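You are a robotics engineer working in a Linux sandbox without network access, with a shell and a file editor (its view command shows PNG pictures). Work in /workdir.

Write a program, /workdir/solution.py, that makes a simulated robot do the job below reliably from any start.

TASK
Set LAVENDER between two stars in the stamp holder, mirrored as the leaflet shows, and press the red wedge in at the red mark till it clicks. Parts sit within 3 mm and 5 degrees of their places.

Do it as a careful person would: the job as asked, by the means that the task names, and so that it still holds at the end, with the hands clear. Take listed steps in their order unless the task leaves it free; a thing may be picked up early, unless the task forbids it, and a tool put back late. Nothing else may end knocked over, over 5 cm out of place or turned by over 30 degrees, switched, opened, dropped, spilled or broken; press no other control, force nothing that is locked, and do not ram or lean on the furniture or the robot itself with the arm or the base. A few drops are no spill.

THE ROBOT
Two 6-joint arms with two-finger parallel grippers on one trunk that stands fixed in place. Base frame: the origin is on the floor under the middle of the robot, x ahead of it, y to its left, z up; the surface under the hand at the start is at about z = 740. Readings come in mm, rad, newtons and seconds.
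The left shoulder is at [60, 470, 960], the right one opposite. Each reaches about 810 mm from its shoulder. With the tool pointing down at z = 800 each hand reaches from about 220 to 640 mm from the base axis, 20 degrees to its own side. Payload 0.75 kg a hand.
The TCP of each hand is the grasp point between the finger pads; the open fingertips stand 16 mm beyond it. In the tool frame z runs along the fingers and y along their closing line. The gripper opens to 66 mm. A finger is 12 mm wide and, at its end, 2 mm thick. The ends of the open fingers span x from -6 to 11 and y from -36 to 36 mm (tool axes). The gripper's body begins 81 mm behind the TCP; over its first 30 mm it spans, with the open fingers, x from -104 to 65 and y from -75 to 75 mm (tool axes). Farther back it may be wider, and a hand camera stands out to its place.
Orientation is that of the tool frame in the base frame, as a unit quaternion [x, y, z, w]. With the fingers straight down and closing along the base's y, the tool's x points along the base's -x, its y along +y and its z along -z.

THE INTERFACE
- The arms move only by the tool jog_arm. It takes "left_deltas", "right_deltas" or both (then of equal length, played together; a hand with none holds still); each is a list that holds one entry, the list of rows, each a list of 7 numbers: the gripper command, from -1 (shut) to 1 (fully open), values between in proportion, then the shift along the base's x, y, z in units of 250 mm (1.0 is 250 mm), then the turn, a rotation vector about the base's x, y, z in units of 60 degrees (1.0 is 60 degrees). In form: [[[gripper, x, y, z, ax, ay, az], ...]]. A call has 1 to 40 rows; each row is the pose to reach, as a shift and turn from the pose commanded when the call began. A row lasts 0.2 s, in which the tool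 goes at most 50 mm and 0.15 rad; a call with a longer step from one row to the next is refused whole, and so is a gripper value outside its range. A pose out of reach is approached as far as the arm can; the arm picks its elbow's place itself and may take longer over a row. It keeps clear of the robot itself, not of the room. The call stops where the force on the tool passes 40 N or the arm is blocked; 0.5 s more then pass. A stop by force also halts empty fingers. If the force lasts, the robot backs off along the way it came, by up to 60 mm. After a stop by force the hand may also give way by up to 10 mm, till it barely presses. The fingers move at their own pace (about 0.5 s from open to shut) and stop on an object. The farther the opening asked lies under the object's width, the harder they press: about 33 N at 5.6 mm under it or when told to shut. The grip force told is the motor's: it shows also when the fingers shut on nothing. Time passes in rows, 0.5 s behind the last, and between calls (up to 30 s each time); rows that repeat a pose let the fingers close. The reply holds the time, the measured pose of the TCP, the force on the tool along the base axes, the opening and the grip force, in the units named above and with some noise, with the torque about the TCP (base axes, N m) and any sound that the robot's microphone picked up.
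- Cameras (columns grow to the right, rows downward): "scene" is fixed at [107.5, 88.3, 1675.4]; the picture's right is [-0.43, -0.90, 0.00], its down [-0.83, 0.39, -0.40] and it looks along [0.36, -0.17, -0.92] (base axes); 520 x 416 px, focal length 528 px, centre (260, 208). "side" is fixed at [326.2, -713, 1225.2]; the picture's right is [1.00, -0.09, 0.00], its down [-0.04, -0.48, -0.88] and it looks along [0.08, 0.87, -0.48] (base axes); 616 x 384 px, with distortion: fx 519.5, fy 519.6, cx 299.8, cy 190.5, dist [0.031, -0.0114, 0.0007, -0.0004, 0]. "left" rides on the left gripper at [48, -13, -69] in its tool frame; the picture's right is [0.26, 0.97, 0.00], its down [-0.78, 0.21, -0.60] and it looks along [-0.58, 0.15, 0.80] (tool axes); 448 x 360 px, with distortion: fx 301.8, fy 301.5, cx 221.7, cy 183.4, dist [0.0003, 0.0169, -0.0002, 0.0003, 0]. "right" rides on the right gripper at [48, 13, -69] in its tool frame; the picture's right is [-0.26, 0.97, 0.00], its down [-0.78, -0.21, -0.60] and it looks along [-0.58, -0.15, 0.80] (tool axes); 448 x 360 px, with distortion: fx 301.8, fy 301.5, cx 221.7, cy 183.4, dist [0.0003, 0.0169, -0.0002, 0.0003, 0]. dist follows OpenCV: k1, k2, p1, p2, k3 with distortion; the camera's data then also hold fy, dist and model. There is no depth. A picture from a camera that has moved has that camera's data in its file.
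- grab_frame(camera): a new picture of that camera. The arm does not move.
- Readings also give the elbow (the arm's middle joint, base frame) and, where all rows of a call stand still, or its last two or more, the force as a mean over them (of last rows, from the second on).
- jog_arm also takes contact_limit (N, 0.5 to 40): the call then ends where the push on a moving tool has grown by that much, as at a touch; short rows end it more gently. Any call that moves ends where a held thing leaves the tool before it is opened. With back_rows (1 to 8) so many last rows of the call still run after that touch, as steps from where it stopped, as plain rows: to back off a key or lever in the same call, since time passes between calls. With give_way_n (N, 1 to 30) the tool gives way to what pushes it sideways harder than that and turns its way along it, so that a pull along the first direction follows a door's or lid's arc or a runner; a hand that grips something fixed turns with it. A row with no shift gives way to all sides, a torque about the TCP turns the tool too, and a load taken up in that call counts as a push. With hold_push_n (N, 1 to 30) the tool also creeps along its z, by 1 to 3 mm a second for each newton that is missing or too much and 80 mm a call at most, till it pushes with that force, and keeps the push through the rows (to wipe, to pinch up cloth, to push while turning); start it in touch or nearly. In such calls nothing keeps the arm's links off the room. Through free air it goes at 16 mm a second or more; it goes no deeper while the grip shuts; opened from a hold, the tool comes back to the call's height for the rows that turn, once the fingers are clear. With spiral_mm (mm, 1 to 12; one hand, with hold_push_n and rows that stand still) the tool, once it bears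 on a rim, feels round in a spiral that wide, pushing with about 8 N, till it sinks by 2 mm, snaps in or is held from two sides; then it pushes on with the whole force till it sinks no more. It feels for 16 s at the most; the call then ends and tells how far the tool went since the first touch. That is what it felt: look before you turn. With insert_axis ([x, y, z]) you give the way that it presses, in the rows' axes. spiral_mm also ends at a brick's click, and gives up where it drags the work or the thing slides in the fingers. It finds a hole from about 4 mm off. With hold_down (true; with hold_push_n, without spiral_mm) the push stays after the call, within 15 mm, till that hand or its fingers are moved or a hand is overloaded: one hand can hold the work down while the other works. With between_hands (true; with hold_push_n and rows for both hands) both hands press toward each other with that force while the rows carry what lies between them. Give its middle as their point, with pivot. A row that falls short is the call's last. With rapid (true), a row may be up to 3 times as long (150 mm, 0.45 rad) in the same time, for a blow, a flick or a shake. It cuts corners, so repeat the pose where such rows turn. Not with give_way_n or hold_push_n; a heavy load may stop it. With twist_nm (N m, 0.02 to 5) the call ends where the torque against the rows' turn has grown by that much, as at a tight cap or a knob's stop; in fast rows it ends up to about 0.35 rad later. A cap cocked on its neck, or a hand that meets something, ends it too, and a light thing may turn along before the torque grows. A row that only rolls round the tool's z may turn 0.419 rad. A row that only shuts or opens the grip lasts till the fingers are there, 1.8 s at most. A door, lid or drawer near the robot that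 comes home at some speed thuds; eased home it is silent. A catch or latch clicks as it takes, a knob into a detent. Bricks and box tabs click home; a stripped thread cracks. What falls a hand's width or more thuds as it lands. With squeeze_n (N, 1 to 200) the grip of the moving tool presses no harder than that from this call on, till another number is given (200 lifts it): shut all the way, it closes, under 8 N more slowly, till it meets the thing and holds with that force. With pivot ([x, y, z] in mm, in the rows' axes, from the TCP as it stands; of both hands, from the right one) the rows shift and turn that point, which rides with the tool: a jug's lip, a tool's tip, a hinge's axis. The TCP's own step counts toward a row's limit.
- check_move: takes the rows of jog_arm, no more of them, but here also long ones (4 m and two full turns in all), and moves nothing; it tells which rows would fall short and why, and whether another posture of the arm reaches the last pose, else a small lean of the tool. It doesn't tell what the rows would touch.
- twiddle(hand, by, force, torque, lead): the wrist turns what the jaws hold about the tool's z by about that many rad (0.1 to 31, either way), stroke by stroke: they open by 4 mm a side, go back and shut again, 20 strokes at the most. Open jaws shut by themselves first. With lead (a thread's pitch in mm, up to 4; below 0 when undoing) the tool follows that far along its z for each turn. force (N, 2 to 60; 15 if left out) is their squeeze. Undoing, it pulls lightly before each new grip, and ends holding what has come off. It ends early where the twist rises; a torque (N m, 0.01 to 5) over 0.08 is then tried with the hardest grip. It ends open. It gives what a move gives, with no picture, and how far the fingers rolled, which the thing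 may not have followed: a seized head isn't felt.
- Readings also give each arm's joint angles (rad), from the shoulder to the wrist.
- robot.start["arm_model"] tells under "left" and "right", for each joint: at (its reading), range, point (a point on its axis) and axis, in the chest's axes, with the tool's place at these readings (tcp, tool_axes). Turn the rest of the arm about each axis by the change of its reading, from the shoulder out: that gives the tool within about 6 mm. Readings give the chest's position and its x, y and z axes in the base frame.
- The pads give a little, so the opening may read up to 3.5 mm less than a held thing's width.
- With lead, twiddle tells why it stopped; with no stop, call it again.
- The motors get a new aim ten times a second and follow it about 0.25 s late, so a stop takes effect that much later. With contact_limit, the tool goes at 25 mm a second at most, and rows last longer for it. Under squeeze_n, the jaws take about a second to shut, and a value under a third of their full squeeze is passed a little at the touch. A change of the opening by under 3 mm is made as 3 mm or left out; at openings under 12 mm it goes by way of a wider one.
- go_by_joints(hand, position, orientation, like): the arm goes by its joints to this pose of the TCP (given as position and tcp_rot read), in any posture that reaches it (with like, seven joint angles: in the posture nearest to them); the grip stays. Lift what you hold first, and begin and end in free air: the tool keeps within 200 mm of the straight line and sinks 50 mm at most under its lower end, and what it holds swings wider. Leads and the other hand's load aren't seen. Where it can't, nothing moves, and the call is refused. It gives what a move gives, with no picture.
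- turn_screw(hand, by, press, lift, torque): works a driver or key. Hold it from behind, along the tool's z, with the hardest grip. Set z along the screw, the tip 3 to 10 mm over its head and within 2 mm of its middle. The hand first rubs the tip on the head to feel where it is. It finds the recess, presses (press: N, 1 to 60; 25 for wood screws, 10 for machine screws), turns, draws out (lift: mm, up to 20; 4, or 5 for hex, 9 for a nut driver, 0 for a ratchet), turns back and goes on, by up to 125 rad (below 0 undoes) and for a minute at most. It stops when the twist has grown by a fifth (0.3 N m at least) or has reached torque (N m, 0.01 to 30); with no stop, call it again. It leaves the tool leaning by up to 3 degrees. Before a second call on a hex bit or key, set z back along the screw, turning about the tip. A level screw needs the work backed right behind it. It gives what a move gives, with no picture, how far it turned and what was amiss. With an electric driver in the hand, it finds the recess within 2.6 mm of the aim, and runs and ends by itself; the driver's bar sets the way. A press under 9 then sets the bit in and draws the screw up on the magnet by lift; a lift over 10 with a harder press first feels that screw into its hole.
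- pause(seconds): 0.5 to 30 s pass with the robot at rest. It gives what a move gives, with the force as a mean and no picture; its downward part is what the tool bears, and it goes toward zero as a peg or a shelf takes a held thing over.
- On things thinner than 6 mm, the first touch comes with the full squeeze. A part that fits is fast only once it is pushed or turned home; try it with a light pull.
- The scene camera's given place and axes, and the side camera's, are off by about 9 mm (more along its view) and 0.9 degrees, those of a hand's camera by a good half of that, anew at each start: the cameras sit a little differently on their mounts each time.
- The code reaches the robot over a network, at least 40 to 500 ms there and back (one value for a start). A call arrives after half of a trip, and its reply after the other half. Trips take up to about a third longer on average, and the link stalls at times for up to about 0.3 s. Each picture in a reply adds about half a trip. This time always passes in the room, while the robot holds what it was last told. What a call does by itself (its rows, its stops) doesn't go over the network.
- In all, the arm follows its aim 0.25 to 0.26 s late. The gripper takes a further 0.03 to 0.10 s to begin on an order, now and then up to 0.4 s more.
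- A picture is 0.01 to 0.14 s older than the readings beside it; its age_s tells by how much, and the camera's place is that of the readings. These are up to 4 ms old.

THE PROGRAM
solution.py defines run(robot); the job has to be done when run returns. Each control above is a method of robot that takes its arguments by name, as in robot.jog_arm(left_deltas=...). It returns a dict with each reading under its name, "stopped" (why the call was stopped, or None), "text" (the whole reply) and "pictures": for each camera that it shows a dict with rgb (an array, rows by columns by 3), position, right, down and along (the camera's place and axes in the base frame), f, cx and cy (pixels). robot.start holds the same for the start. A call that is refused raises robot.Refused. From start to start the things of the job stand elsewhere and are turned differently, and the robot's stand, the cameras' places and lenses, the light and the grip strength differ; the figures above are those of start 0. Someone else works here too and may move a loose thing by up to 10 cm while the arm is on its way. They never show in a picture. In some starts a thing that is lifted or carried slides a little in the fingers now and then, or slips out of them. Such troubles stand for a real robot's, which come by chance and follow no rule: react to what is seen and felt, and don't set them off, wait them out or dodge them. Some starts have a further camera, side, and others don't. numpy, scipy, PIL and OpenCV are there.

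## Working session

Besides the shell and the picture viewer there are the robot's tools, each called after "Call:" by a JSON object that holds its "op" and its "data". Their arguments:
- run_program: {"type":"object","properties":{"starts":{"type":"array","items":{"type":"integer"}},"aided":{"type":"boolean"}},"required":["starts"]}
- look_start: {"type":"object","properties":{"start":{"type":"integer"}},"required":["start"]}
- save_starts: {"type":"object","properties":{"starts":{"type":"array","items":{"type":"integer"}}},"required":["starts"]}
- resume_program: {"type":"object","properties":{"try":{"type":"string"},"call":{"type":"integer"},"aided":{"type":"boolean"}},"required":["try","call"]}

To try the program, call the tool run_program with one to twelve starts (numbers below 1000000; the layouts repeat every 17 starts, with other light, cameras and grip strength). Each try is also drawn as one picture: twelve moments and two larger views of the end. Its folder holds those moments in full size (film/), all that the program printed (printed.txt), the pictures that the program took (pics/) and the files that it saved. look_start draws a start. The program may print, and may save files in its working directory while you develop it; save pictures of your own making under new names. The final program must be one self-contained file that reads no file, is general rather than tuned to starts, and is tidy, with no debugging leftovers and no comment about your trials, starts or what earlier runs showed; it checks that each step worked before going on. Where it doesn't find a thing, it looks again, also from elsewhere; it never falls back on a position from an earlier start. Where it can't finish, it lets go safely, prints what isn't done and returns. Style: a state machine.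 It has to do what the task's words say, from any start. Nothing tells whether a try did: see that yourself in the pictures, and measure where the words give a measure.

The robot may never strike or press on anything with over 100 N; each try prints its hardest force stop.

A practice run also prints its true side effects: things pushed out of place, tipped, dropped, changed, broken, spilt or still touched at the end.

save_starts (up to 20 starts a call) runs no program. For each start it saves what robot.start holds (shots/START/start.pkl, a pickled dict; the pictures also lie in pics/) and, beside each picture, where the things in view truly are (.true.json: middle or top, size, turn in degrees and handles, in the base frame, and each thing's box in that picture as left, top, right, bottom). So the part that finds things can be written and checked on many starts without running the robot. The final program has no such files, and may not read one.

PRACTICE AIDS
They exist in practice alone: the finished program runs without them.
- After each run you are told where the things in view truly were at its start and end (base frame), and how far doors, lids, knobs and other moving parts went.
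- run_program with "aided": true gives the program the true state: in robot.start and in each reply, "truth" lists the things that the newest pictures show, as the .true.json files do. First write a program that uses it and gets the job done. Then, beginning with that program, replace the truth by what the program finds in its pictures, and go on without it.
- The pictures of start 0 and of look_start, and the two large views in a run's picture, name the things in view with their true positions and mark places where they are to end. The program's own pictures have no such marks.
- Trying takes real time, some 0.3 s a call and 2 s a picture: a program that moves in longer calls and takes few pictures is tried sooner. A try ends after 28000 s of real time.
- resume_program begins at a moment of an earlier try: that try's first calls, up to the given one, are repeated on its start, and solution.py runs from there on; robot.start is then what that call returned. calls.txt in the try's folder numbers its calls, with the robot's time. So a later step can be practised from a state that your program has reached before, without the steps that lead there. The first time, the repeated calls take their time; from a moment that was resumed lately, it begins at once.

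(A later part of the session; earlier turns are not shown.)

```bash
cd /workdir && cat src/p5_plan.py src/harness.py; cat see.py rep.py ed.py
```

```text
# ---------------------------------------------------------------- planning

POINTING_DOWN = np.diag([-1.0, 1.0, -1.0])
PAD_MIDDLE = np.array([1.5, 0.0, FINGERTIP])
GRASP_DEPTH = 8.0
GRASP_OFFSET = 2.0
PITCHES = (0, 12, -12, 22, -22, 30, -30, 36, -36, 45, -45, 52, -52)
SPARE_OPENING = 14.0
GRAB_OPENING = 50.0
HOVER = 38.0


class Grasp:
    """A hand and its tool's pose in the frame of the thing that it holds."""

    def __init__(self, arm, body, rest, quarter, pitch):
        half = abs(rest) @ body.half
        turn = rot_z(quarter * 90 * DEG) @ POINTING_DOWN @ rot_y(pitch * DEG)
        tip = np.array([0, 0, max(half[2] - GRASP_DEPTH, 0)])
        self.arm, self.pitch = arm, pitch
        self.tool = frame(rest.T) @ frame(turn, tip - turn @ PAD_MIDDLE)
        self.width = 2 * half[1 - quarter % 2]
        if body.material == WOOD and self.slot_cost() < math.inf:
            self.tool = shifted(self.tool, (GRASP_OFFSET, 0, 0))

    def slot_cost(self):
        """How ill the grasp suits the slot: fingers that lean over the row meet it, and a low camera sees little."""
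        over_row = math.asin(self.tool[0, 2]) / DEG
        if abs(self.tool[1, 1]) < 0.9 or self.tool[2, 2] > 0 or not -46 < over_row < 37:
            return math.inf
        return (max(over_row - 12, 0) / 10) ** 2 + 2 * (self.pitch < 0)


def grasps_of(world, body, rests):
    return [Grasp(arm, body, rest, quarter, pitch)
            for arm in world.arms.values() for rest in rests for quarter in range(4) for pitch in PITCHES]


def hover_over(tool):
    """Where the tool waits and looks before it goes down to this pose."""
    way = np.array([0, 0, 1]) - tool[:3, 2]
    return shifted(tool, HOVER * way / way[2])


def effort(world, body, arm, tool, opening, spare=5.0):
    """How awkward it is to have the tool at this pose, with room for the hover; infinite where it can't be."""
    if tool[2, 2] > -0.52 - 0.01 * spare or abs(tool[2, 1]) > 0.1:
        return math.inf
    q = arm.reaches(tool, spare)
    if q is None or arm.reaches(hover_over(tool), spare) is None:
        return math.inf
    room = world.clearance(tool, opening, body) + 0.5 * (5 - spare)
    if room < 0.8:
        return math.inf
    stretch = norm(wrist_offset(arm.hand, tool))
    return ((math.acos(min(-tool[2, 2], 1)) / (30 * DEG)) ** 2 + max(0, stretch - 560) / 20 + 2 / room
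            + max(0, abs(q[5]) - 2.6) + max(0, 0.6 - q[4]) * 3)


def free_spots(world, body, count=5):
    """Places on the table with room round them, spread over what the arms reach."""
    places = grid(np.arange(310, 560, 20), np.arange(-420, 421, 20), (TABLE_Z + 13,))
    others = [other for other in world.bodies if other is not body]
    room = np.min([other.distances(places) for other in others] + [np.full(len(places), 70)], 0)
    spots = []
    for wish in ((350, 0), (360, 90), (360, -90), (390, 260), (390, -260))[:count]:
        scores = room - 0.25 * norm(places[:, :2] - wish, axis=1) - 1000 * (room < 30)
        for spot in spots:
            scores -= 1000 * (norm(places - spot, axis=1) < 45)
        spots.append(places[scores.argmax()])
    return spots


def table_poses(world, body, rests):
    return [body.resting(rot_z(yaw * DEG) @ rest, spot)
            for spot in free_spots(world, body) for rest in rests for yaw in range(0, 360, 30)]


class Move:
    """Take a thing with this grasp, as if it stood at one pose, and leave it in another."""

    def __init__(self, cost, body, grasp, source, target):
        self.cost, self.body, self.grasp, self.target = cost, body, grasp, target
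        self.taken_at = inv(body.pose) @ source @ grasp.tool


def like_turns(body):
    """The turns that leave a thing looking the same."""
    twofold = body.material == RED or body.letter in SAME_WHEN_TURNED
    return [frame(rot_z(math.pi * half_turns)) for half_turns in range(1 + twofold)]


def plan_move(world, body, goals, in_slot):
    """The next move of a thing towards one of its goals, given as (pose, cost), or None.

    It searches backwards from the goals through resting poses on the table.
    """
    grasps = grasps_of(world, body, RESTS[:1] if body.upright else RESTS)
    sources = [(nudged(body.pose @ turn, (0, 0, 0, 0, 0, slack * DEG)), abs(slack) / 5)
               for turn in like_turns(body) for slack in (0, 10, -10, 20, -20)]
    stages = [(pose, 5.0) for pose in table_poses(world, body, RESTS[:1] if body.upright else RESTS[:5])]
    poses, tolls = zip(*sources, *stages, *goals)
    keys = list(range(len(poses)))
    here, between, ends = ({key: tolls[key] for key in part} for part in (
        keys[:len(sources)], keys[len(sources):-len(goals)], keys[-len(goals):]))

    @functools.cache
    def cost(key, grasp):
        return effort(world, body, grasp.arm, poses[key] @ grasp.tool, grasp.width + SPARE_OPENING)

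    def cheapest(grasp, places):
        return min(((cost(key, grasp) + toll, key) for key, toll in places.items()), default=(math.inf, None))

    handicaps = {grasp: grasp.slot_cost() if in_slot else 0.0 for grasp in grasps}
    best = None
    for _ in range(5):
        onward = {grasp: (leaving + handicap, target) for grasp, handicap in handicaps.items() if handicap < math.inf
                  for leaving, target in [cheapest(grasp, ends)] if leaving < math.inf}
        moves = [Move(taking + leaving, body, grasp, poses[source], poses[target])
                 for grasp, (leaving, target) in onward.items()
                 for taking, source in [cheapest(grasp, here)] if taking < math.inf]
        best = min(filter(None, [best, *moves]), key=lambda move: move.cost, default=None)
        if not onward or (best and best.cost < min(leaving for leaving, _ in onward.values()) + 8):
            break
        ends = {key: total for key, toll in between.items()
                for total in [toll + min(cost(key, grasp) + leaving for grasp, (leaving, _) in onward.items())]
                if total < math.inf}
        handicaps = dict.fromkeys(grasps, 0.0)
    return best


def plan_press(world, body):
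    """The hand and the tool's pose with a corner of its shut fingertips on the top of a thing, or None."""
    top, options = apply(body.pose, (0, 0, body.half[2])), []
    for arm, yaw, pitch in itertools.product(world.arms.values(), range(0, 360, 15), PITCHES[1:-2]):
        turn = rot_z(yaw * DEG) @ POINTING_DOWN @ rot_y(pitch * DEG)
        tool = frame(turn, top - turn @ (PAD_MIDDLE - (math.copysign(4, pitch), 0, 0)))
        options.append((effort(world, body, arm, tool, 0.0, 12) + 0.5 * (pitch < 0), arm, tool))
    cost, arm, tool = min(options, key=lambda option: option[0])
    return (arm, tool) if cost < math.inf else None


def plan_grab(world, body, yaws):
    """The hand and the tool's pose to grab a thing of unknown pose as low as can be, closing along a yaw; or None."""
    others, options = world.everything(), []
    for arm, yaw, quarter, pitch in itertools.product(world.arms.values(), yaws, range(4), PITCHES[:-2]):
        turn = rot_z(yaw + quarter * 90 * DEG) @ POINTING_DOWN @ rot_y(pitch * DEG)
        tool = frame(turn, (*body.position[:2], TABLE_Z + 6) - turn @ PAD_MIDDLE)
        if arm.reaches(raised(tool, 30), 5) is None:
            continue
        swept = np.vstack([finger_points(opening) for opening in (GRAB_OPENING, 40.0, 30.0, 20.0)])
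        height = next((z for z in np.arange(0, 50, 1.5) if world.room(apply(raised(tool, z), swept), others) > 1), None)
        if height is not None:
            tool = raised(tool, height)
            options.append((effort(world, body, arm, tool, GRAB_OPENING) + height / 3, arm, tool))
    cost, arm, tool = min(options, key=lambda option: option[0], default=(math.inf, None, None))
    return (arm, tool) if cost < math.inf else None


def plan_view(world, arm, point, distance, seen_from, axis=None):
    """A tool pose whose camera shows this point, from above or along an axis, and from a new side; or None."""
    bearing = math.atan2(*(point - SHOULDER[arm.hand])[1::-1])
    sight = arm.mount[:3, :3] @ (0, -0.25, 0.97)
    options = []
    for pitch, swing in itertools.product((20, 10, -5, -20, -35, -50), (0, 45, -45, 90, -90, 135, -135)):
        turn = rot_z(bearing + swing * DEG) @ POINTING_DOWN @ rot_y(pitch * DEG)
        side = -turn @ sight
        worth = min(side[2], 0.96) if axis is None else min(abs(side @ axis), 0.7)
        worth -= abs(swing) / 1500 + sum(0.3 * math.exp(20 * (side @ earlier - 1)) for earlier in seen_from)
        options.append((worth, side, frame(turn, point + distance * side - turn @ arm.mount[:3, 3])))
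    for _, side, tool in sorted(options, key=lambda option: -option[0]):
        if side[2] > 0.4 and arm.reaches(tool, 8) is not None and world.clearance(tool, FULL_OPENING) > 25:
            seen_from.append(side)
            return tool
    return None


def lifted(arm, q, height, back):
    """The joint angles with the tool so much higher and nearer to the shoulder."""
    tool = raised(forward(arm.hand, q), height)
    wrist = wrist_offset(arm.hand, tool)
    back += max(0, norm(wrist) - REACH + 5)
    return inverse(arm.hand, shifted(tool, -back * wrist * (1, 1, 0) / norm(wrist[:2])))


def plan_route(world, arm, goal):
    """Joint angles to pass through on the way to a goal, clear of everything known."""
    held = world.held if world.held and world.held.arm is arm else None
    others = [body for body in world.everything() if body is not held]

    def room(q):
        tool = true_tool(arm.hand, q, arm.errors)
        load = world.room(apply(tool @ held.seat, CORNERS * held.half), others) if held else math.inf
        return min(world.clearance(tool, round(arm.width)), load)

    def least_room(path):
        least = math.inf
        for a, b in zip([arm.joints] + path, path):
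            steps = math.ceil(abs(b - a) @ (20, 20, 15, 7, 8, 5)) + 1
            least = min(least, *map(room, np.linspace(a, b, steps + 1)[1:]))
        return least

    enough = min(22.0, room(arm.joints) - 1, room(goal) - 1)
    near = abs(goal - arm.joints).max() < 0.25
    routes = []
    for height, back in ((0, 0), (30, 0), (65, 0), (65, 110), (130, 0), (130, 150), (230, 150))[0 if near else 1:]:
        path = [lifted(arm, q, height, back) for q in (arm.joints, goal) if height] + [goal]
        if back:
            path = [lifted(arm, arm.joints, 40, 0), *path[:2], lifted(arm, goal, 40, 0), goal]
        routes.append((least_room(path), path))
        if routes[-1][0] >= enough:
            break
    return max(routes, key=lambda route: route[0])[1]


def parking(hand, loaded=False):
    """The joint angles of an arm out of the way; with a load it stays low over the table."""
    side = np.sign(SHOULDER[hand][1])
    if loaded:
        return inverse(hand, frame(POINTING_DOWN, (340, 400 * side, TABLE_Z + 85)))
    return np.array([50 * DEG * side, -0.33, 1.95, 0.0, 1.5, 0.0])




# ======== dev harness
import pickle, traceback, time as _time
np.set_printoptions(precision=2, suppress=True, linewidth=200)
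_LOGF = open('dev.txt', 'w')
_SNAP = {}
def dbg(*a):
    print(*a, file=_LOGF, flush=True)
class _Rec:
    def __init__(s, r):
        s._r = r; s.start = r.start; s.Refused = r.Refused; s.log = [('start', {}, s._strip(r.start))]; s.truth = {}
    def _strip(s, o):
        o = dict(o)
        if o.get('pictures'):
            o['pictures'] = {c: dict(p, rgb=cv2.imencode('.png', p['rgb'])[1]) for c, p in o['pictures'].items()}
        return o
    def __getattr__(s, n):
        f = getattr(s._r, n)
        def g(**k):
            o = f(**k)
            s.log.append((n, k, s._strip(o)))
            if o.get('truth'): s.truth = o['truth']
            if n != 'grab_frame':
                extra = [l for l in o['text'].split('\n') if any(w in l.lower() for w in ('reach', 'sound', 'click', 'thud', 'heard', 'left the', 'slip'))]
                if o['stopped'] or extra: dbg('   !! call', len(s.log) - 1, o['stopped'], extra)
            return o
        return g
def _snap(w):
    import copy
    def body(b): return copy.deepcopy({k: (v.hand if k == 'arm' and v else v) for k, v in b.__dict__.items() if k != 'shape'})
    w.everything()
    return dict(bodies=[body(b) for b in w.bodies], row=[body(b) for b in w.row], held=body(w.held) if w.held else None,
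                errors=w.errors.copy(), covariance=w.covariance.astype(np.float64).copy(), leaflet=w.leaflet, last=dict(w.last_posture),
                mounts={h: a.mount for h, a in w.arms.items()})
_look, _scan = World.look, World.scan
def _yaw(p): return math.degrees(math.atan2(p[1, 0], p[0, 0]))
def _dlook(self, arm):
    e0 = arm.errors.copy(); s0 = _snap(self)
    v = _look(self, arm)
    d = step_between(true_tool(arm.hand, arm.joints, e0), arm.tool())
    n = len(self.robot.log) - 1
    _SNAP[n] = (s0, _snap(self), v.pose)
    dbg('  look', n, arm.hand, 'corr', d[:3].round(1), (d[3:] / DEG).round(1), 'sup', ' '.join(f"{b.letter or ['','?','H','W'][b.material]}{s:.1f}" for b, s in v.supports.items()),
        'n', len(self.bodies))
    return v
def _dscan(self):
    s0 = _snap(self)
    v = _scan(self)
    n = len(self.robot.log) - 1
    _SNAP[n] = (s0, _snap(self), None if v is None else v.pose)
    dbg('  scan', n, 'n', len(s0['bodies']), '->', len(self.bodies))
    return v
World.look, World.scan = _dlook, _dscan
def show(w):
    dbg('MAP', ' '.join(f"{b.letter or ['', '?', 'H', 'W'][b.material]}({b.position[0]:.0f},{b.position[1]:.0f}{'' if b.upright else ',lying' if b.posed else ',unposed'}{',%.2f' % b.certainty if b.material != BROWN else ''})" for b in w.bodies))
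def rel(w, body):
    w.everything()
    L = inv(w.holder.pose) @ body.pose
    s = step_between(np.eye(4), L)
    bottom = apply(L, (0, 0, -body.half[2])) - (0, 0, 17)
    return f"bottom {bottom.round(1)} turn {(s[3:] / DEG).round(1)} F {body.arm.reply[body.arm.hand + '_wrist_force']}"
def restore(robot, snap):
    """a World from a snapshot"""
    w = World(robot)
    def body(d):
        b = Body(d['material'], (0, 0)); b.__dict__.update(d)
        if b.arm: b.arm = w.arms[b.arm]
        return b
    w.bodies, w.row, w.held = [body(d) for d in snap['bodies']], [body(d) for d in snap['row']], snap['held'] and body(snap['held'])
    w.errors[:], w.covariance, w.leaflet, w.last_posture = snap['errors'], snap['covariance'].copy(), snap['leaflet'], dict(snap['last'])
    w.holder = next((b for b in w.bodies if b.material == BROWN), None)
    for h, a in w.arms.items(): a.mount, a.mount_known = snap['mounts'][h], True
    return w
_run = run
def run(robot):
    r = _Rec(robot)
    try:
        _run(r)
    except Exception:
        traceback.print_exc(); dbg(traceback.format_exc())
    finally:
        pickle.dump(r.log, open('log.pkl', 'wb')); pickle.dump(_SNAP, open('snap.pkl', 'wb'))
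"""see.py RUN calls... [labels|redo|raw|before]: overlays of the map after these looks -> v/a.png. redo: rerun the look with the present code"""
import sys,pickle,os,cv2,numpy as np,glob,copy
run=glob.glob('/workdir/runs/'+sys.argv[1])[0]; draw=[int(a) for a in sys.argv[2:] if a.isdigit()]
log=pickle.load(open(run+'/log.pkl','rb'))
snap=pickle.load(open(run+'/snap.pkl','rb')) if os.path.exists(run+'/snap.pkl') else {}
os.makedirs('/tmp/rp',exist_ok=True); os.chdir('/tmp/rp')
if os.path.exists('/workdir/v/a.png'): os.remove('/workdir/v/a.png')
exec(compile(open('/workdir/solution.py').read(),'/workdir/solution.py','exec'))
dbg=print
def un(o):
    o=dict(o)
    if o.get('pictures'): o['pictures']={c:dict(p,rgb=cv2.imdecode(p['rgb'],1)) for c,p in o['pictures'].items()}
    return o
class Mock:
    class Refused(Exception): pass
    def __init__(s,n):
        s.n=n; s.log=[0]*(n+1); k=n-1
        while log[k][0]=='grab_frame': k-=1
        s.start=un(log[k][2])
    def pause(s,**k): return s.start
    def grab_frame(s,**k): return un(log[s.n][2])
PAL=np.array([[80,160,80],[120,210,240],[30,70,130],[0,0,255],[40,40,40],[255,255,255]],np.uint8)
def picture(w,v,n,sc=1.5):
    base=PAL[v.labels] if 'labels' in sys.argv else v.rgb[...,::-1].astype(np.uint8)
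    im=cv2.resize(base,None,fx=sc,fy=sc,interpolation=cv2.INTER_CUBIC)
    f=lambda p:tuple(int(x) for x in np.clip((p+0.5)*sc-0.5,-5000,5000)*16)
    for b in w.everything() if w else ():
        P,_,_,o=b.edge_points(v)
        if not len(P): continue
        W=apply(b.pose,P)
        for other in w.everything():
            if other is not b and len(W): W=W[~other.hides(v.eye,W)]
        if len(W):
            for p in v.project(W[v.local(W)[:,2]>15]): cv2.circle(im,f(p),9,(255,255,0) if b.posed else (255,0,255),-1,cv2.LINE_AA,4)
        if v.local(b.position)[2]>20 and b not in w.row: cv2.putText(im,b.letter or '',tuple(x//16+14 for x in f(v.project(b.position))),0,.5,(0,0,255),1)
    for c in cv2.findContours(v.covered,cv2.RETR_EXTERNAL,cv2.CHAIN_APPROX_SIMPLE)[0]: cv2.polylines(im,[(c*sc).astype(np.int32)],True,(0,255,255),1)
    cv2.putText(im,str(n),(5,20),0,.7,(255,255,255),2)
    return cv2.resize(im,(672,540))
def state(n,mode=None):
    cam=log[n][1]['camera']; r=Mock(n)
    if n not in snap or 'raw' in sys.argv: return None,View(r.grab_frame()['pictures'][cam])
    redo='redo' in sys.argv or mode=='redo'
    w=restore(r,copy.deepcopy(snap[n][0 if redo or 'before' in sys.argv or mode=='before' else 1]))
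    if redo: v=w.scan() if cam=='scene' else w.look(w.arms[cam])
    elif cam=='scene':
        v=View(r.grab_frame()['pictures'][cam])
        if snap[n][2] is not None: v.pose=snap[n][2]
    else: v=w.arms[cam].picture()
    return w,v
if draw:
    ims=[]
    for n in draw:
        w,v=state(n)
        if os.environ.get('X'): exec(open('/workdir/'+os.environ['X']).read())
        ims.append(picture(w,v,n))
    c=3 if len(ims)>4 or len(ims)==3 else 2 if len(ims)>1 else 1
    while len(ims)%c: ims.append(ims[0]*0)
    out=np.vstack([np.hstack(ims[i:i+c]) for i in range(0,len(ims),c)])
    if c==3: out=cv2.resize(out,None,fx=0.75,fy=0.75,interpolation=cv2.INTER_AREA)
    cv2.imwrite('/workdir/v/a.png',out)
"""rep.py RUNGLOB: short report of runs"""
import sys,glob,re
for d in sorted(glob.glob('/workdir/runs/'+sys.argv[1]+'*')):
    try: L=open(d+'/dev.txt').read().split('\n')
    except Exception: continue
    st=[l.split()[1:] for l in L if l.startswith('STATE')]
    short={'PREPARE':'','SURVEY':'v','CHOOSE':'','SEARCH':'S','PICK':'p','FISH':'F','CARRY':'','SET_DOWN':'d','INSERT':'i','INSPECT':'N','PRESS':'P','RECOVER':'R','FINISH':'.'}
    print(d.split('/')[-1],''.join(short[s[0]] for s in st),st[-1][1],'SNAP' if any('snap' in l for l in L) else 'nosnap',open(d+'/printed.txt').read().strip()[:150])
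    n=0
    for i,l in enumerate(L):
        if l.startswith('STATE'): n=l.split()[2]
        if l.startswith('SETBACK'):
            t=l
            if 'Traceback' in l:
                j=i+1
                while L[j].startswith(' '): j+=1
                t=' | '.join(x.strip() for x in L[j-3:j+1])
            print('     ',n,t[:230])
        elif '!!' in l and 'snap' not in l: print('     ',l.strip()[:200])
def sub(f,a,b):
    f='/workdir/src/'+f; s=open(f).read(); assert s.count(a)==1,(f,a,s.count(a)); open(f,'w').write(s.replace(a,b))
def cut(f,a,b,new):
    f='/workdir/src/'+f; s=open(f).read(); assert s.count(a)==1,(f,a,s.count(a)); i=s.index(a); j=s.index(b,i+len(a)); open(f,'w').write(s[:i]+new+s[j:])
```

```bash
cd /workdir && cat src/p3_vision.py
```

```text
# ---------------------------------------------------------------- pictures

TABLE, WOOD, BROWN, RED, DARK, WHITE = range(6)
# What a material may look like, in shade or in glare, and what may be seen next to it.
LOOKS = {WOOD: (WOOD, WHITE), RED: (RED, BROWN), BROWN: (BROWN, WOOD, RED, DARK, WHITE)}
BESIDE = {WOOD: (TABLE, BROWN, RED), RED: (TABLE, WOOD, BROWN, DARK, WHITE), BROWN: (TABLE,)}


def sample(image, pixels, mode=cv2.INTER_LINEAR):
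    return cv2.remap(image, np.ascontiguousarray(pixels, np.float32), None, mode, borderMode=cv2.BORDER_REPLICATE)


def square(size):
    return np.ones((size, size), np.uint8)


class View:
    """A picture with its camera's pose, and each pixel sorted by its colour relative to the green table's."""

    def __init__(self, picture):
        self.rgb = picture["rgb"].astype(np.float32)
        self.size = np.array(self.rgb.shape[1::-1])
        axes = np.column_stack([picture["right"], picture["down"], picture["along"]])
        self.pose = frame(Rotation.from_matrix(axes).as_matrix(), picture["position"])
        self.focal = np.array([picture["f"], picture.get("fy", picture["f"])], float)
        self.centre = np.array([picture["cx"], picture["cy"]], float)
        self.distortion = np.array(picture.get("dist", np.zeros(5)), float)

        smooth = cv2.GaussianBlur(self.rgb, (0, 0), 0.8) + 4
        red, blue = (np.log(smooth[..., channel] / smooth[..., 1]) for channel in (0, 2))
        light = smooth.mean(2)
        green = (red < 0) & (blue < 0) & (red + blue < -0.15) & (light > 45)
        if not green.any():
            green = light > 0
        level = np.median(light[green])
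        red, blue, self.light = red - np.median(red[green]), blue - np.median(blue[green]), light / level
        warm = (red - blue > np.where(self.light > 1.05, 0.17, 0.24)) & (red > 0.12)
        self.labels = np.select(
            [red + 1.2 * blue > 0.62, warm & ((red + 0.7 * blue > 0.23) | (self.light < 0.42)), warm,
             (red < 0.09) & (abs(blue) < 0.07) & (self.light > 0.33), self.light > 0.95],
            [RED, BROWN, WOOD, TABLE, WHITE], DARK).astype(np.uint8)
        self.covered = np.zeros_like(self.labels)
        r, g, b = self.rgb.transpose(2, 0, 1) * (130 / level)
        self.colours = np.dstack([(r + 2 * g + b) / 4, 2 * (r - g), 1.2 * (g - b)]).astype(np.float32)

    @property
    def eye(self):
        return self.pose[:3, 3]

    def local(self, points):
        return (points - self.eye) @ self.pose[:3, :3]

    def pixels(self, local):
        flat = local[..., :2] / np.maximum(local[..., 2:], 1)
        x, y = flat[..., :1], flat[..., 1:]
        r2 = np.minimum(x * x + y * y, 2)
        k1, k2, p1, p2, k3 = self.distortion
        skew = np.concatenate([2 * p1 * x * y + p2 * (r2 + 2 * x * x), 2 * p2 * x * y + p1 * (r2 + 2 * y * y)], -1)
        return (flat * (1 + r2 * (k1 + r2 * (k2 + r2 * k3))) + skew) * self.focal + self.centre

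    def project(self, points):
        return self.pixels(self.local(points))

    def shows(self, points, margin=4):
        pixels = self.project(points)
        inside = (self.local(points)[:, 2] > 20) & (pixels > margin).all(1) & (pixels < self.size - margin).all(1)
        return inside & (sample(self.covered, pixels[None], cv2.INTER_NEAREST)[0] == 0)

    def on_plane(self, pixels, z):
        """Where the rays through these pixels meet the height z."""
        pixels = np.atleast_2d(pixels).astype(float)
        rays = np.c_[(pixels - self.centre) / self.focal, np.ones(len(pixels))]
        for _ in range(3):
            rays[:, :2] += (pixels - self.pixels(rays)) / self.focal
        rays = rays @ self.pose[:3, :3].T
        return self.eye + rays * (z - self.eye[2]) / np.minimum(rays[:, 2:], -1e-3)

    def scale(self, point):
        """Pixels per mm at a point."""
        return self.focal[0] / max(self.local(point)[2], 1)

    def gradients(self, points, normals):
        """How far each point's pixel moves along its normal per mm that the point moves along x, y and z."""
        local = self.local(points)
        flat = normals * self.focal / local[:, 2:]
        return np.c_[flat, -(flat * local[:, :2]).sum(1) / local[:, 2]] @ self.pose[:3, :3].T

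    def share(self, mask, *labels):
        return np.isin(self.labels[mask], labels).mean() if mask.any() else 0.0

    def silhouette(self, points):
        """The mask of the convex hull of these points, as far as it lies before the camera."""
        mask, local = np.zeros(self.labels.shape, np.uint8), self.local(points)
        ahead = local[:, 2] > 15
        if not ahead.any():
            return mask
        cuts = [a + (b - a) * (a[2] - 15) / (a[2] - b[2]) for a in local[ahead] for b in local[~ahead]]
        pixels = self.pixels(np.vstack([local[ahead], *cuts]))
        return cv2.fillConvexPoly(mask, cv2.convexHull(np.round(pixels * 8).astype(np.int32)), 1, shift=3)

    def patches(self, mask):
        """The patches of a mask that lie on the work area."""
        mask = cv2.morphologyEx(mask.astype(np.uint8), cv2.MORPH_OPEN, square(3))
        outlines = cv2.findContours(mask, cv2.RETR_LIST, cv2.CHAIN_APPROX_SIMPLE)[0]
        blobs = [Blob(self, outline) for outline in outlines if cv2.contourArea(outline, True) < -20]
        return [blob for blob in blobs if (WORK_AREA[0] < blob.place()[:2]).all()
                and (blob.place()[:2] < WORK_AREA[1]).all() and blob.area() > 150
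                and self.eye[2] - TABLE_Z > 0.35 * norm(self.eye - blob.place())]

    def islands(self):
        """The blocks and wedges that are seen whole, with the table all round them."""
        found = self.patches((self.labels != TABLE) | (cv2.dilate(self.covered, square(3)) > 0))
        return [blob for blob in found if 280 < blob.area() < 1700 and blob.fill > 0.85 and blob.material
                and (blob.hull > 0).all() and (blob.hull < self.size - 1).all()]


class Blob:
    """The convex hull of a patch of a picture."""

    def __init__(self, view, outline):
        self.view, self.hull = view, cv2.convexHull(outline)[:, 0]
        self.fill = cv2.contourArea(outline) / cv2.contourArea(self.hull)
        self.mask = cv2.fillConvexPoly(np.zeros(view.labels.shape, np.uint8), self.hull, 1)
        rows, columns = np.nonzero(self.mask)
        self.count, self.middle = len(rows), np.array([columns.mean(), rows.mean()])
        shares = np.bincount(view.labels[rows, columns], minlength=6) / self.count
        self.material = RED if shares[RED] > 0.3 else WOOD if shares[WOOD] > 0.15 else None

    def on_table(self):
        """The share of the blob's surroundings that is table."""
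        return self.view.share(cv2.dilate(self.mask, square(9)) > cv2.dilate(self.mask, square(5)), TABLE)

    def place(self):
        return self.view.on_plane(self.middle, TABLE_Z + 13)[0]

    def area(self):
        return self.count / self.view.scale(self.place()) ** 2


# ---------------------------------------------------------------- things and their edges

# The ways a box can rest, by the side that is up; the first is upright, the last upside down.
RESTS = [np.eye(3), rot_y(90 * DEG), rot_y(-90 * DEG), rot_x(90 * DEG), rot_x(-90 * DEG), rot_x(180 * DEG)]
CORNERS = grid((-1, 1), (-1, 1), (-1, 1))


def prism_edges(half, taper=None):
    """A box's edges as (start, end, normal, normal); a taper (inset, length) thins its lower end along x."""
    x, y, z = half
    right = [(x - taper[0], -z), (x, taper[1] - z), (x, z)] if taper else [(x, -z), (x, z)]
    ring = np.array([(x, 0, z) for x, z in right] + [(-x, 0, z) for x, z in right[::-1]])
    sides = np.cross((0, 1, 0), np.roll(ring, -1, 0) - ring)
    sides /= norm(sides, axis=1, keepdims=True)
    ends = np.array([(0, -1.0, 0), (0, 1.0, 0)])
    across = [(*(corner + y * ends), sides[i - 1], sides[i]) for i, corner in enumerate(ring)]
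    around = [(ring[i - 1] + y * end, ring[i] + y * end, sides[i - 1], end) for i in range(len(ring)) for end in ends]
    return np.array(across + around)


SHAPES = {WOOD: prism_edges(BLOCK_HALF), RED: prism_edges(WEDGE_HALF, WEDGE_TAPER), BROWN: prism_edges(HOLDER_HALF)}


class Body:
    """A letter block, the wedge or the holder."""

    def __init__(self, material, position):
        self.material, self.shape = material, SHAPES[material]
        self.half = self.shape[:, 0].max(0)
        self.pose = self.resting(np.eye(3), position)
        self.arm = self.seat = None
        self.seen_from = []
        self.forget()

    def forget(self):
        self.posed, self.letter, self.certainty, self.letter_end_seen = False, None, 0.0, 0.0

    @property
    def position(self):
        return self.pose[:3, 3]

    @property
    def upright(self):
        return self.posed and self.pose[2, 2] > 0.9

    @property
    def understood(self):
        """Whether it is known how the thing rests and, for an upright block, what its letter is."""
        if self.material == WOOD and not self.upright:
            return self.posed and self.letter_end_seen > 0
        return self.posed and self.certainty > (0.1 if self.material == WOOD else 0.2)

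    def extent(self):
        """Half the size of a box that surely holds the thing."""
        return self.half + (0, 0, LETTER_HEIGHT * (self.material == WOOD)) if self.posed else np.full(3, 15.0)

    def corners(self):
        return apply(self.pose, CORNERS * self.half)

    def resting(self, rotation, position):
        """The pose of standing on the table, so turned, at this x and y."""
        on_letter = self.material == WOOD and rotation[2, 2] < -0.9
        return frame(rotation, (*position[:2], TABLE_Z + abs(rotation[2]) @ self.half + on_letter * LETTER_HEIGHT))

    def hides(self, eye, points):
        """Which points lie behind the body, seen from the eye."""
        to_body = inv(self.pose)
        start = apply(to_body, eye)
        way = apply(to_body, points) - start + 1e-9
        near, far = (-self.half - 0.8 - start) / way, (self.half + 0.8 - start) / way
        enter, leave = np.minimum(near, far).max(1), np.maximum(near, far).min(1)
        return (enter < leave) & (enter < 1) & (leave > 0)

    def distances(self, points):
        """How far each point lies outside the body, raised letter included; below zero inside."""
        grown = (0, 0, LETTER_HEIGHT / 2 * (self.material == WOOD))
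        half = self.half + grown if self.posed else np.full(3, 18.0)
        beyond = abs(apply(inv(self.pose), points) - grown) - half
        return norm(np.maximum(beyond, 0), axis=1) + np.minimum(beyond.max(1), 0)

    def edge_points(self, view):
        """Points along the edges that face the camera: place, direction, way into the body, whether on the outline."""
        eye, found = apply(inv(self.pose), view.eye), []
        for edge in self.shape:
            middle, way, normals = edge[:2].mean(0), edge[1] - edge[0], edge[2:]
            facing = normals @ (eye - middle) / norm(eye - middle)
            outline, length = facing.min() <= 0, norm(way)
            if facing.max() <= 0 or not (outline or (facing.min() > 0.12 and normals[0] @ normals[1] < 0.9)):
                continue
            count = int(min(max(length * view.scale(apply(self.pose, middle)) / 3, 3), length / 2 + 8))
            inward = -normals[facing.argmin()] if outline else -normals.sum(0)
            found += [[*(edge[0] + way * i / (count + 1)), *(way / length), *inward, outline]
                      for i in range(1, count + 1)]
        found = np.array(found).reshape(-1, 10)
        return found[:, :3], found[:, 3:6], found[:, 6:9], found[:, 9] > 0


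def find_steps(view, pixels, normals, reach, accept):
    """Searches along each normal for the strongest step in colour between two accepted labels.

    Returns the offset of the step in pixels and its strength, which is zero where there is none.
    """
    offsets = np.arange(-math.ceil(reach) - 3, math.ceil(reach) + 3.01, 0.5)
    line = pixels[:, None] + offsets[:, None] * normals[:, None]
    across = normals[:, None, ::-1] * (1, -1)
    colours = sum(sample(view.colours, line + side * across) for side in (-1, 0, 1)) / 3
    labels = sample(view.labels, line, cv2.INTER_NEAREST)
    contrast = norm(colours[:, 8:-4] + colours[:, 7:-5] - colours[:, 4:-8] - colours[:, 5:-7], axis=2) / 3
    before, here, after = contrast[:, :-2], contrast[:, 1:-1], contrast[:, 2:]
    usable = (here >= before) & (here > after) & (here > 5) & accept(labels[:, 2:-12], labels[:, 12:-2])
    usable &= sample(view.covered, line, cv2.INTER_NEAREST)[:, 7:-7] == 0
    offsets = offsets[7:-7]
    best = (here * usable * np.exp(-0.5 * (offsets / reach) ** 2)).argmax(1)
    pick = np.arange(len(best)), best
    bend = np.minimum(before[pick] - 2 * here[pick] + after[pick], -1e-6)
    return offsets[best] + np.clip(0.25 * (before[pick] - after[pick]) / bend, -0.5, 0.5), here[pick] * usable[pick]


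class Edges:
    """The edges of one body as found in a picture, within reach (pixels) of where they are expected."""

    def __init__(self, view, body, others, reach):
        self.view, self.body, self.reach = view, body, reach
        points, directions, inward, outline = body.edge_points(view)
        world, turn = apply(body.pose, points), body.pose[:3, :3]
        pixels = view.project(world)
        tangents = view.project(world + 0.1 * directions @ turn.T) - pixels
        normals = tangents[:, ::-1] * (1, -1) / (norm(tangents, axis=1, keepdims=True) + 1e-9)
        normals *= -np.sign(((view.project(world + 0.1 * inward @ turn.T) - pixels) * normals).sum(1))[:, None]
        seen = view.shows(world)
        far = view.eye + 3 * (world - 1.5 * inward @ turn.T - view.eye)
        for other in others:
            if other is not body and seen.any():
                seen &= ~other.hides(view.eye, world)
                if other.material == body.material:
                    seen &= ~(outline & other.hides(view.eye, far))
        self.points, self.normals, self.outline = points[seen], normals[seen], outline[seen]
        self.pixels, self.weights, self.expected = pixels[seen], np.zeros(seen.sum()), 0
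        if seen.any():
            self.search()

    def search(self):
        looks, behind = LOOKS[self.body.material], BESIDE[self.body.material]

        def accept(inside, outside):
            beyond = np.where(self.outline[:, None], np.isin(outside, behind) & (inside != outside),
                              np.isin(outside, looks))
            return np.isin(inside, looks) & beyond
        background = sample(self.view.labels, (self.pixels + 3 * self.normals)[None], cv2.INTER_NEAREST)[0]
        self.expected = (self.outline & np.isin(background, (*behind, self.body.material))).sum()
        offsets, strength = find_steps(self.view, self.pixels, self.normals, self.reach, accept)
        self.pixels = self.pixels + (offsets + 0.2 * self.outline)[:, None] * self.normals
        self.weights = np.minimum(strength / 20, 1) * np.where(self.outline, 1, 0.5)

    def misses(self):
        return ((self.view.project(apply(self.body.pose, self.points)) - self.pixels) * self.normals).sum(1)

    def support(self):
        """The share of the expected outline that is found where the body is thought to be."""
        return ((self.weights > 0) & self.outline & (abs(self.misses()) < 1.3)).sum() / max(self.expected, 8)

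    def agreement(self):
        """Like support, but stricter and for all edges."""
        return ((self.weights > 0) * np.exp(-0.5 * (self.misses() / 0.6) ** 2)).sum() / max(len(self.points), 8)

    def equations(self):
        """The misses, their weights, and their slopes by a step of the body and by a step of the camera."""
        world, misses = apply(self.body.pose, self.points), self.misses()
        gradients = self.view.gradients(world, self.normals)
        weights = (self.weights / max(0.7, 0.2 * self.reach) / (1 + (misses / (0.35 * self.reach)) ** 2)) ** 2
        return (misses, weights, np.c_[gradients, np.cross(world - self.body.position, gradients)],
                -np.c_[gradients, np.cross(world - self.view.eye, gradients)])


def narrowing(reach):
    """Search distances in pixels, from this one down to the finest."""
    return [max(2.0, reach * 0.6 ** i) for i in range(max(0, math.ceil(math.log(reach / 2, 1 / 0.6))) + 2)]


def fit_body(view, body, others, spread, reach, axes=np.eye(3)):
    """Moves a body onto its edges in a picture; spread is the prior doubt of shift and turn along these axes."""
    start, basis = body.pose, np.kron(np.eye(2), axes) * spread
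    x = np.zeros(6)
    for distance in narrowing(reach):
        edges = Edges(view, body, others, distance)
        for _ in range(2):
            misses, weights, by_body, _ = edges.equations()
            by_x = by_body @ basis
            x -= np.linalg.solve(by_x.T * weights @ by_x + np.eye(6), by_x.T * weights @ misses + x)
            body.pose = nudged(start, basis @ x)
    return edges.support()


def fit_mount(view, hand, opening):
    """Finds from the fingers' outline how the camera sits on the gripper; None if they aren't seen clearly."""
    lines = [np.linspace(*line, count) for line, count in zip(FINGER_OUTLINE, (24, 8, 24))]
    points = np.vstack([(line + (0, opening / 2, 0)) * (1, side, 1) for side in (1, -1) for line in lines])
    directions = np.vstack([np.gradient(line, axis=0) * (1, side, 1) for side in (1, -1) for line in lines])
    middles = np.c_[np.ones(len(points)), np.sign(points[:, 1]) * (opening / 2 + 3), np.full(len(points), 4)]
    spread, best = np.r_[[3.5] * 3, [0.005] * 3], (0.6, None)
    view.labels, view.covered = np.where(view.light < 0.68, DARK, TABLE).astype(np.uint8), 0 * view.covered
    for x in np.c_[grid((0, -1.2, 1.2), (0, -1.2, 1.2), (0,)), np.zeros((9, 3))]:
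        for reach in narrowing(24):
            view.pose = nudged(CAMERA_MOUNT[hand], spread * x)
            pixels = view.project(points)
            normals = (view.project(points + directions) - pixels)[:, ::-1] * (1, -1)
            normals /= norm(normals, axis=1, keepdims=True)
            normals *= np.sign(((pixels - view.project(middles)) * normals).sum(1))[:, None]
            offsets, strength = find_steps(view, pixels, normals, reach,
                                           lambda inside, outside: (inside == DARK) & (outside == TABLE))
            found = (strength > 8) & view.shows(points)
            weights = found / (0.3 * reach * (1 + (offsets / (0.35 * reach)) ** 2)) ** 2
            gradients = view.gradients(points, normals)
            by_x = np.c_[gradients, np.cross(points - view.eye, gradients)] * spread
            x = x - np.linalg.solve(by_x.T * weights @ by_x + np.eye(6), by_x.T * weights @ offsets + x)
        score = (found & (abs(offsets) < 0.6)).sum() / view.shows(points).sum()
        if score > best[0]:
            best = (score, nudged(CAMERA_MOUNT[hand], spread * x))
    return best[1]


# ---------------------------------------------------------------- reading letters

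LETTER_GRID = np.dstack(np.meshgrid(np.arange(-7.25, 7.3, 0.25), np.arange(-10.25, 10.3, 0.25)))


def draw_letter(strokes):
    image = np.zeros(LETTER_GRID.shape[:2], np.float32)
    for stroke in strokes:
        for a, b in zip(np.array(stroke), np.array(stroke[1:])):
            t = np.clip((LETTER_GRID - a) @ (b - a) / ((b - a) @ (b - a)), 0, 1)
            image = np.maximum(image, np.clip(5.1 - 4 * norm(LETTER_GRID - a - t[..., None] * (b - a), axis=2), 0, 1))
    return image.astype(np.float32)


LETTERS = {(letter, turned): draw_letter([np.array(stroke) * (-1 if turned else 1) for stroke in strokes])
           for letter, strokes in STROKES.items() for turned in (False, True)
           if not (turned and letter in SAME_WHEN_TURNED)}


def match_letters(view, pose, slack=1.0, keys=LETTERS):
    """How well each letter, as it is or turned by half, matches the top of a block; also where it lies on it."""
    pad = round(slack * 4)
    flat = np.dstack(np.meshgrid(*((np.arange(n + 2 * pad) - (n - 1) / 2 - pad) / 4 for n in LETTER_GRID.shape[1::-1])))
    points = apply(pose, np.dstack([flat, np.full(flat.shape[:2], BLOCK_HALF[2] + LETTER_HEIGHT / 2)]))
    darkness = -np.log(sample(view.rgb[..., 0], view.project(points)) + 10)
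    eye = apply(inv(pose), view.eye) - (0, 0, BLOCK_HALF[2])
    lean = 4 * LETTER_HEIGHT * eye[:2] / max(eye[2], 0.3 * norm(eye))
    matches = {}
    for key in keys:
        layers = [cv2.warpAffine(LETTERS[key], np.c_[np.eye(2), lean * height], LETTER_GRID.shape[1::-1])
                  for height in (-0.5, 0, 0.5)]
        template = cv2.GaussianBlur(np.max(layers, 0), (0, 0), 1 + 2.5 / view.scale(pose[:3, 3]))
        _, score, _, place = cv2.minMaxLoc(cv2.matchTemplate(darkness, template, cv2.TM_CCOEFF_NORMED))
        matches[key] = (score, (np.array(place) - pad) / 4)
    return matches
```

```bash
cd /workdir && ls runs | tail -12; grep -n "" runs/017*start0/dev.txt | sed -n 1,140p | cut -c1-220
```

```text
014_start0
015_start0
015_start5
016_start0
016_start13
016_start5
017_start0
017_start1
017_start11
017_start12
017_start15
017_start9
1:STATE PREPARE 1
2:  scan 5 n 0 -> 15
3:STATE SURVEY 6
4:  look 11 left corr [ 0.2 -7.5  1.2] [ 0.1 -0.3 -0.3] sup H1.0 M1.0 P1.0 n 15
5:  look 14 left corr [-2.8  0.4 -0.1] [-0.1  0.   0.8] sup H1.0 *1.0 M0.9 P0.9 n 15
6:  look 17 left corr [ 2.1 -0.2 -3.2] [-0.4 -0.1  0.1] sup H0.9 ?1.0 n 15
7:  look 25 right corr [-1.8 -3.4  1.8] [-3.1 -3.2 -1.3] sup H1.0 E1.0 P1.0 L1.0 *1.0 T1.0 E1.0 ?1.0 n 15
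8:  look 28 right corr [ 3.5 -4.1 -1.1] [ 0.4 -0.2  0.5] sup H1.0 E0.9 L1.0 *1.0 n 15
9:  look 31 right corr [-1.2  1.5  0.7] [-0.6 -0.3 -0.4] sup H1.0 P1.0 ?1.0 n 15
10:STATE CHOOSE 32
11:  look 34 right corr [1.7 0.6 0.2] [0.3 0.6 0.2] sup H1.0 V1.0 W1.0 E0.8 P0.9 L0.9 *1.0 n 15
12:  look 37 right corr [-0.2 -4.3 -1.8] [-0.3  0.4 -0.8] sup V0.9 M1.0 W0.7 E1.0 P0.8 *1.0 n 15
13:  look 40 right corr [-0.8 -0.3 -0.4] [0.2 0.  0.3] sup L1.0 N1.0 *0.9 T1.0 E0.9 n 15
14:  look 43 right corr [ 0.7 -0.3 -1.3] [-0.2 -0.  -0.1] sup H0.0 R0.9 n 15
15:SETBACK the holder isn't where it was
16:STATE RECOVER 44
17:  scan 48 n 15 -> 15
18:STATE INSPECT 49
19:  look 52 right corr [-0.9 -0.2  1.6] [ 0.2  0.1 -0.1] sup R0.9 H1.0 n 15
20:   inspected 0 views 1 strays []
21:STATE CHOOSE 53
22:  look 58 left corr [-1.9  0.4  0.1] [ 0.   0.1 -0. ] sup V1.0 W1.0 E0.9 P1.0 L0.8 *1.0 T1.0 E1.0 H1.0 n 15
23:  look 61 left corr [ 1.4 -0.2  0.7] [ 0.  -0.2  0.1] sup D1.0 *1.0 M0.9 P1.0 n 15
24:  look 64 left corr [-0.  -0.2  0.1] [ 0.1 -0.1 -0. ] sup A1.0 n 15
25:MAP D(306,251,0.58) *(436,268,0.48) V(350,45,0.11) M(452,188,0.15) W(338,-58,lying,0.28) E(407,9,0.40) P(446,92,0.15) A(525,233,0.11) L(353,-157,0.36) N(357,-221,0.27) *(437,-60,0.30) T(448,-204,0.36) E(472,-159,0.38)
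26:MOVE * [436. 268. 753.] left 30 cost 7.2 to [549.  21. 775.]
27:STATE PICK 65
28:  look 67 left corr [ 0.7 -0.  -0.3] [ 0.1 -0.2  0.1] sup *0.8 M0.9 n 15
29:  look 70 left corr [ 0.   0.3 -0.5] [-0.2  0.1  0. ] sup *1.0 M0.8 n 15
30:   pick miss [-0.55 -0.69 -0.4 ]
31:   held 1.0
32:  look 75 left corr [ 0.2 -0.1  0.2] [-0.  -0.1  0. ] sup M1.0 n 14
33:STATE CARRY 76
34:STATE INSERT 76
35:   held 0.89
36:  look 79 left corr [ 1.3 -2.2 -0.6] [-0.2  0.1 -0. ] sup *0.7 H1.0 n 14
37:    bottom [-66.7   5.   31.8] turn [ 8.6 -0.7 -0.3] F [1.5, -1.1, 1.3]
38:   held 1.0
39:  look 82 left corr [-0.2 -0.1 -0.7] [ 0.   0.2 -0. ] sup H1.0 n 14
40:    bottom [-69.9   3.4   5.6] turn [ 8.7 -0.2 -0.2] F [1.8, -1.2, 1.2]
41:   in 8.0 bottom [-73.3  -1.   -8.9] turn [-0.   0.2  0.2] F [-8.6, 6.6, 1.9]
42:   slid bottom [-79.5  -0.8  -7.2] turn [-0.  -0.3 -0.1] F [11.1, -8.5, -2.9]
43:  look 89 left corr [-1.   1.1  0.4] [ 0.2  0.4 -0.4] sup E1.0 *1.0 H1.0 n 14
44:   holder moved [-2.4   1.33  0.    0.    0.    0.08]
45:   row * 0.99 at -78.8 0.0
46:STATE CHOOSE 90
47:MAP D(306,251,0.58) V(350,45,0.11) M(452,188,0.28) W(338,-59,lying,0.28) E(407,9,0.40) P(446,92,0.15) A(525,233,0.11) L(353,-157,0.36) N(357,-221,0.27) *(437,-60,0.30) T(448,-204,0.36) E(472,-159,0.38) R(621,-79,0.12)
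48:MOVE R [621. -79. 753.] right 36 cost 22.4 to [ 390. -100.  753.]
49:STATE PICK 90
50:  look 95 right corr [ 2.1  1.2 -1.1] [ 0.2 -0.2  0.2] sup R1.0 H1.0 n 14
51:  look 98 right corr [ 0.3  0.2 -0.3] [ 0.1  0.1 -0.1] sup R1.0 n 14
52:   pick miss [-0.41  0.81 -1.26]
53:   held 1.0
54:  look 103 right corr [-0.1 -0.   0. ] [-0.  0.  0.] sup H0.7 n 13
55:STATE CARRY 104
56:STATE SET_DOWN 104
57:   held 1.0
58:  look 107 right corr [-2.   0.3 -0.2] [-0.   0.2 -0.1] sup L0.9 N1.0 *1.0 E1.0 n 13
59:   set down miss [-1.77 -1.78 -0.71 -0.27  0.49  0.04]
60:  look 113 right corr [0.1 0.1 0. ] [-0.1 -0.   0. ] sup W0.8 L0.8 T0.9 E1.0 R1.0 n 14
61:STATE CHOOSE 114
62:MAP D(307,251,0.58) V(350,45,0.11) M(452,188,0.28) W(338,-58,lying,0.28) E(407,9,0.40) P(446,92,0.15) A(525,233,0.11) L(353,-157,0.39) N(357,-221,0.27) *(437,-60,0.30) T(448,-204,0.36) E(471,-159,0.37) H(558,-53) R(38
63:MOVE R [ 388. -102.  753.] left 30 cost 8.1 to [548.   7. 775.]
64:STATE PICK 114
65:  look 120 left corr [-0.1 -0.3  0.7] [ 0.4 -0.4  0.1] sup W1.0 L0.8 N0.7 *0.9 R0.9 n 14
66:  look 123 left corr [ 0.1 -0.   0.1] [-0.1  0.2  0.1] sup W1.0 L0.7 *1.0 R0.9 n 14
67:   pick miss [0.64 0.19 0.26]
68:   held 0.94
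69:  look 128 left corr [-0.1  0.1  0. ] [-0. -0. -0.] sup W1.0 L0.9 N1.0 *0.8 n 13
70:STATE CARRY 129
71:STATE INSERT 129
72:   held 0.86
73:  look 133 left corr [-0.   0.6 -1. ] [-0.2  0.1 -0.1] sup *1.0 H0.9 n 13
74:    bottom [-55.4   3.3  30.7] turn [ 9.  -0.2  0.3] F [1.5, -0.4, 0.4]
75:   held 0.91
76:  look 136 left corr [0.  0.2 0.2] [-0.  -0.1  0. ] sup H0.9 n 13
77:    bottom [-53.4   3.6   7.6] turn [ 9.5 -1.5 -0.2] F [-3.7, 3.3, 0.8]
78:   in 8.0 bottom [-54.8   0.3  -8.8] turn [-0.1  0.   0.3] F [-10.7, 7.2, 1.1]
79:   slid bottom [-62.6  -0.2  -7. ] turn [ 0.  -0.3  0.1] F [12.2, -10.4, -3.4]
80:  look 143 left corr [-0.2 -0.1  0. ] [-0.1  0.   0. ] sup *0.9 H1.0 n 13
81:   holder moved [-0.15  0.22  0.    0.    0.    0.18]
82:   row * 0.99 at -79.0 -0.25
83:   row R 0.28 at -69.0 -4.5
84:STATE INSPECT 144
85:  look 149 right corr [-1.5  0.1  1.9] [0.1 0.1 0. ] sup H1.0 n 13
86:   row R 0.33 at -63.8 -6.75
87:  look 152 right corr [ 2.6 -1.  -3.2] [-0.2 -0.3 -0.3] sup M0.8 E0.9 A1.0 H1.0 n 13
88:   row * 0.94 at -79.5 -0.25
89:   row R 0.39 at -56.5 7.0
90:  look 155 right corr [-0.1  0.1  0.1] [ 0.  -0.   0.1] sup M0.8 E0.8 A0.9 H1.0 n 13
91:   row R 0.3 at -57.8 7.0
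92:SETBACK Traceback (most recent call last):
93:  File "solution.py", line 1550, in run
94:    state = getattr(self, state.name.lower())()
95:  File "solution.py", line 1908, in inspect
96:    unseen = unseen[~view.shows(apply(world.holder.pose, unseen), 25)]
97:                     ~~~~~~~~~~^^^^^^^^^^^^^^^^^^^^^^^^^^^^^^^^^^^^^^
98:  File "solution.py", line 460, in shows
99:    return inside & (sample(self.covered, pixels[None], cv2.INTER_NEAREST)[0] == 0)
100:                     ~~~~~~^^^^^^^^^^^^^^^^^^^^^^^^^^^^^^^^^^^^^^^^^^^^^^^
101:  File "solution.py", line 403, in sample
102:    return cv2.remap(image, np.ascontiguousarray(pixels, np.float32), None, mode, borderMode=cv2.BORDER_REPLICATE)
103:           ~~~~~~~~~^^^^^^^^^^^^^^^^^^^^^^^^^^^^^^^^^^^^^^^^^^^^^^^^^^^^^^^^^^^^^^^^^^^^^^^^^^^^^^^^^^^^^^^^^^^^^^
104:cv2.error: OpenCV(4.12.0) /io/opencv/modules/imgproc/src/imgwarp.cpp:1703: error: (-215:Assertion failed) !_map1.empty() in function 'remap'
105:
106:
107:STATE RECOVER 156
108:  scan 160 n 13 -> 13
109:STATE INSPECT 161
110:  look 164 right corr [-2.3  0.3  2.5] [-0.   0.2  0.2] sup H1.0 n 13
111:   row R 0.34 at -63.8 -7.0
112:  look 167 right corr [ 2.4 -0.5 -2.8] [ 0.  -0.2 -0.4] sup M0.8 E1.0 A1.0 H1.0 n 13
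113:   row * 0.94 at -79.5 -0.25
114:   row R 0.37 at -56.0 6.75
115:  look 170 right corr [-0.1  0.   0. ] [ 0.  -0.1  0.1] sup M0.8 E0.8 A1.0 H1.0 n 13
116:   row R 0.29 at -58.0 7.0
117:SETBACK Traceback (most recent call last):
118:  File "solution.py", line 1550, in run
119:    state = getattr(self, state.name.lower())()
120:  File "solution.py", line 1908, in inspect
121:    unseen = unseen[~view.shows(apply(world.holder.pose, unseen), 25)]
122:                     ~~~~~~~~~~^^^^^^^^^^^^^^^^^^^^^^^^^^^^^^^^^^^^^^
123:  File "solution.py", line 460, in shows
124:    return inside & (sample(self.covered, pixels[None], cv2.INTER_NEAREST)[0] == 0)
125:                     ~~~~~~^^^^^^^^^^^^^^^^^^^^^^^^^^^^^^^^^^^^^^^^^^^^^^^
126:  File "solution.py", line 403, in sample
127:    return cv2.remap(image, np.ascontiguousarray(pixels, np.float32), None, mode, borderMode=cv2.BORDER_REPLICATE)
128:           ~~~~~~~~~^^^^^^^^^^^^^^^^^^^^^^^^^^^^^^^^^^^^^^^^^^^^^^^^^^^^^^^^^^^^^^^^^^^^^^^^^^^^^^^^^^^^^^^^^^^^^^
129:cv2.error: OpenCV(4.12.0) /io/opencv/modules/imgproc/src/imgwarp.cpp:1703: error: (-215:Assertion failed) !_map1.empty() in function 'remap'
130:
131:
132:STATE RECOVER 171
133:  scan 175 n 13 -> 13
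134:STATE INSPECT 176
135:  look 179 right corr [-2.3  0.6  2.4] [-0.   0.2  0.2] sup H1.0 n 13
136:   row R 0.34 at -63.8 -7.0
137:  look 182 right corr [ 2.3 -0.5 -2.2] [ 0.1 -0.1 -0.4] sup M0.8 E1.0 A1.0 H1.0 n 13
138:   row * 0.94 at -79.5 -0.25
139:   row R 0.43 at -56.2 6.75
140:SETBACK Traceback (most recent call last):
```

```bash
cd /workdir && python see.py 017_start0 128 133 136 143 149 152 raw
```

```text
(no output)
```

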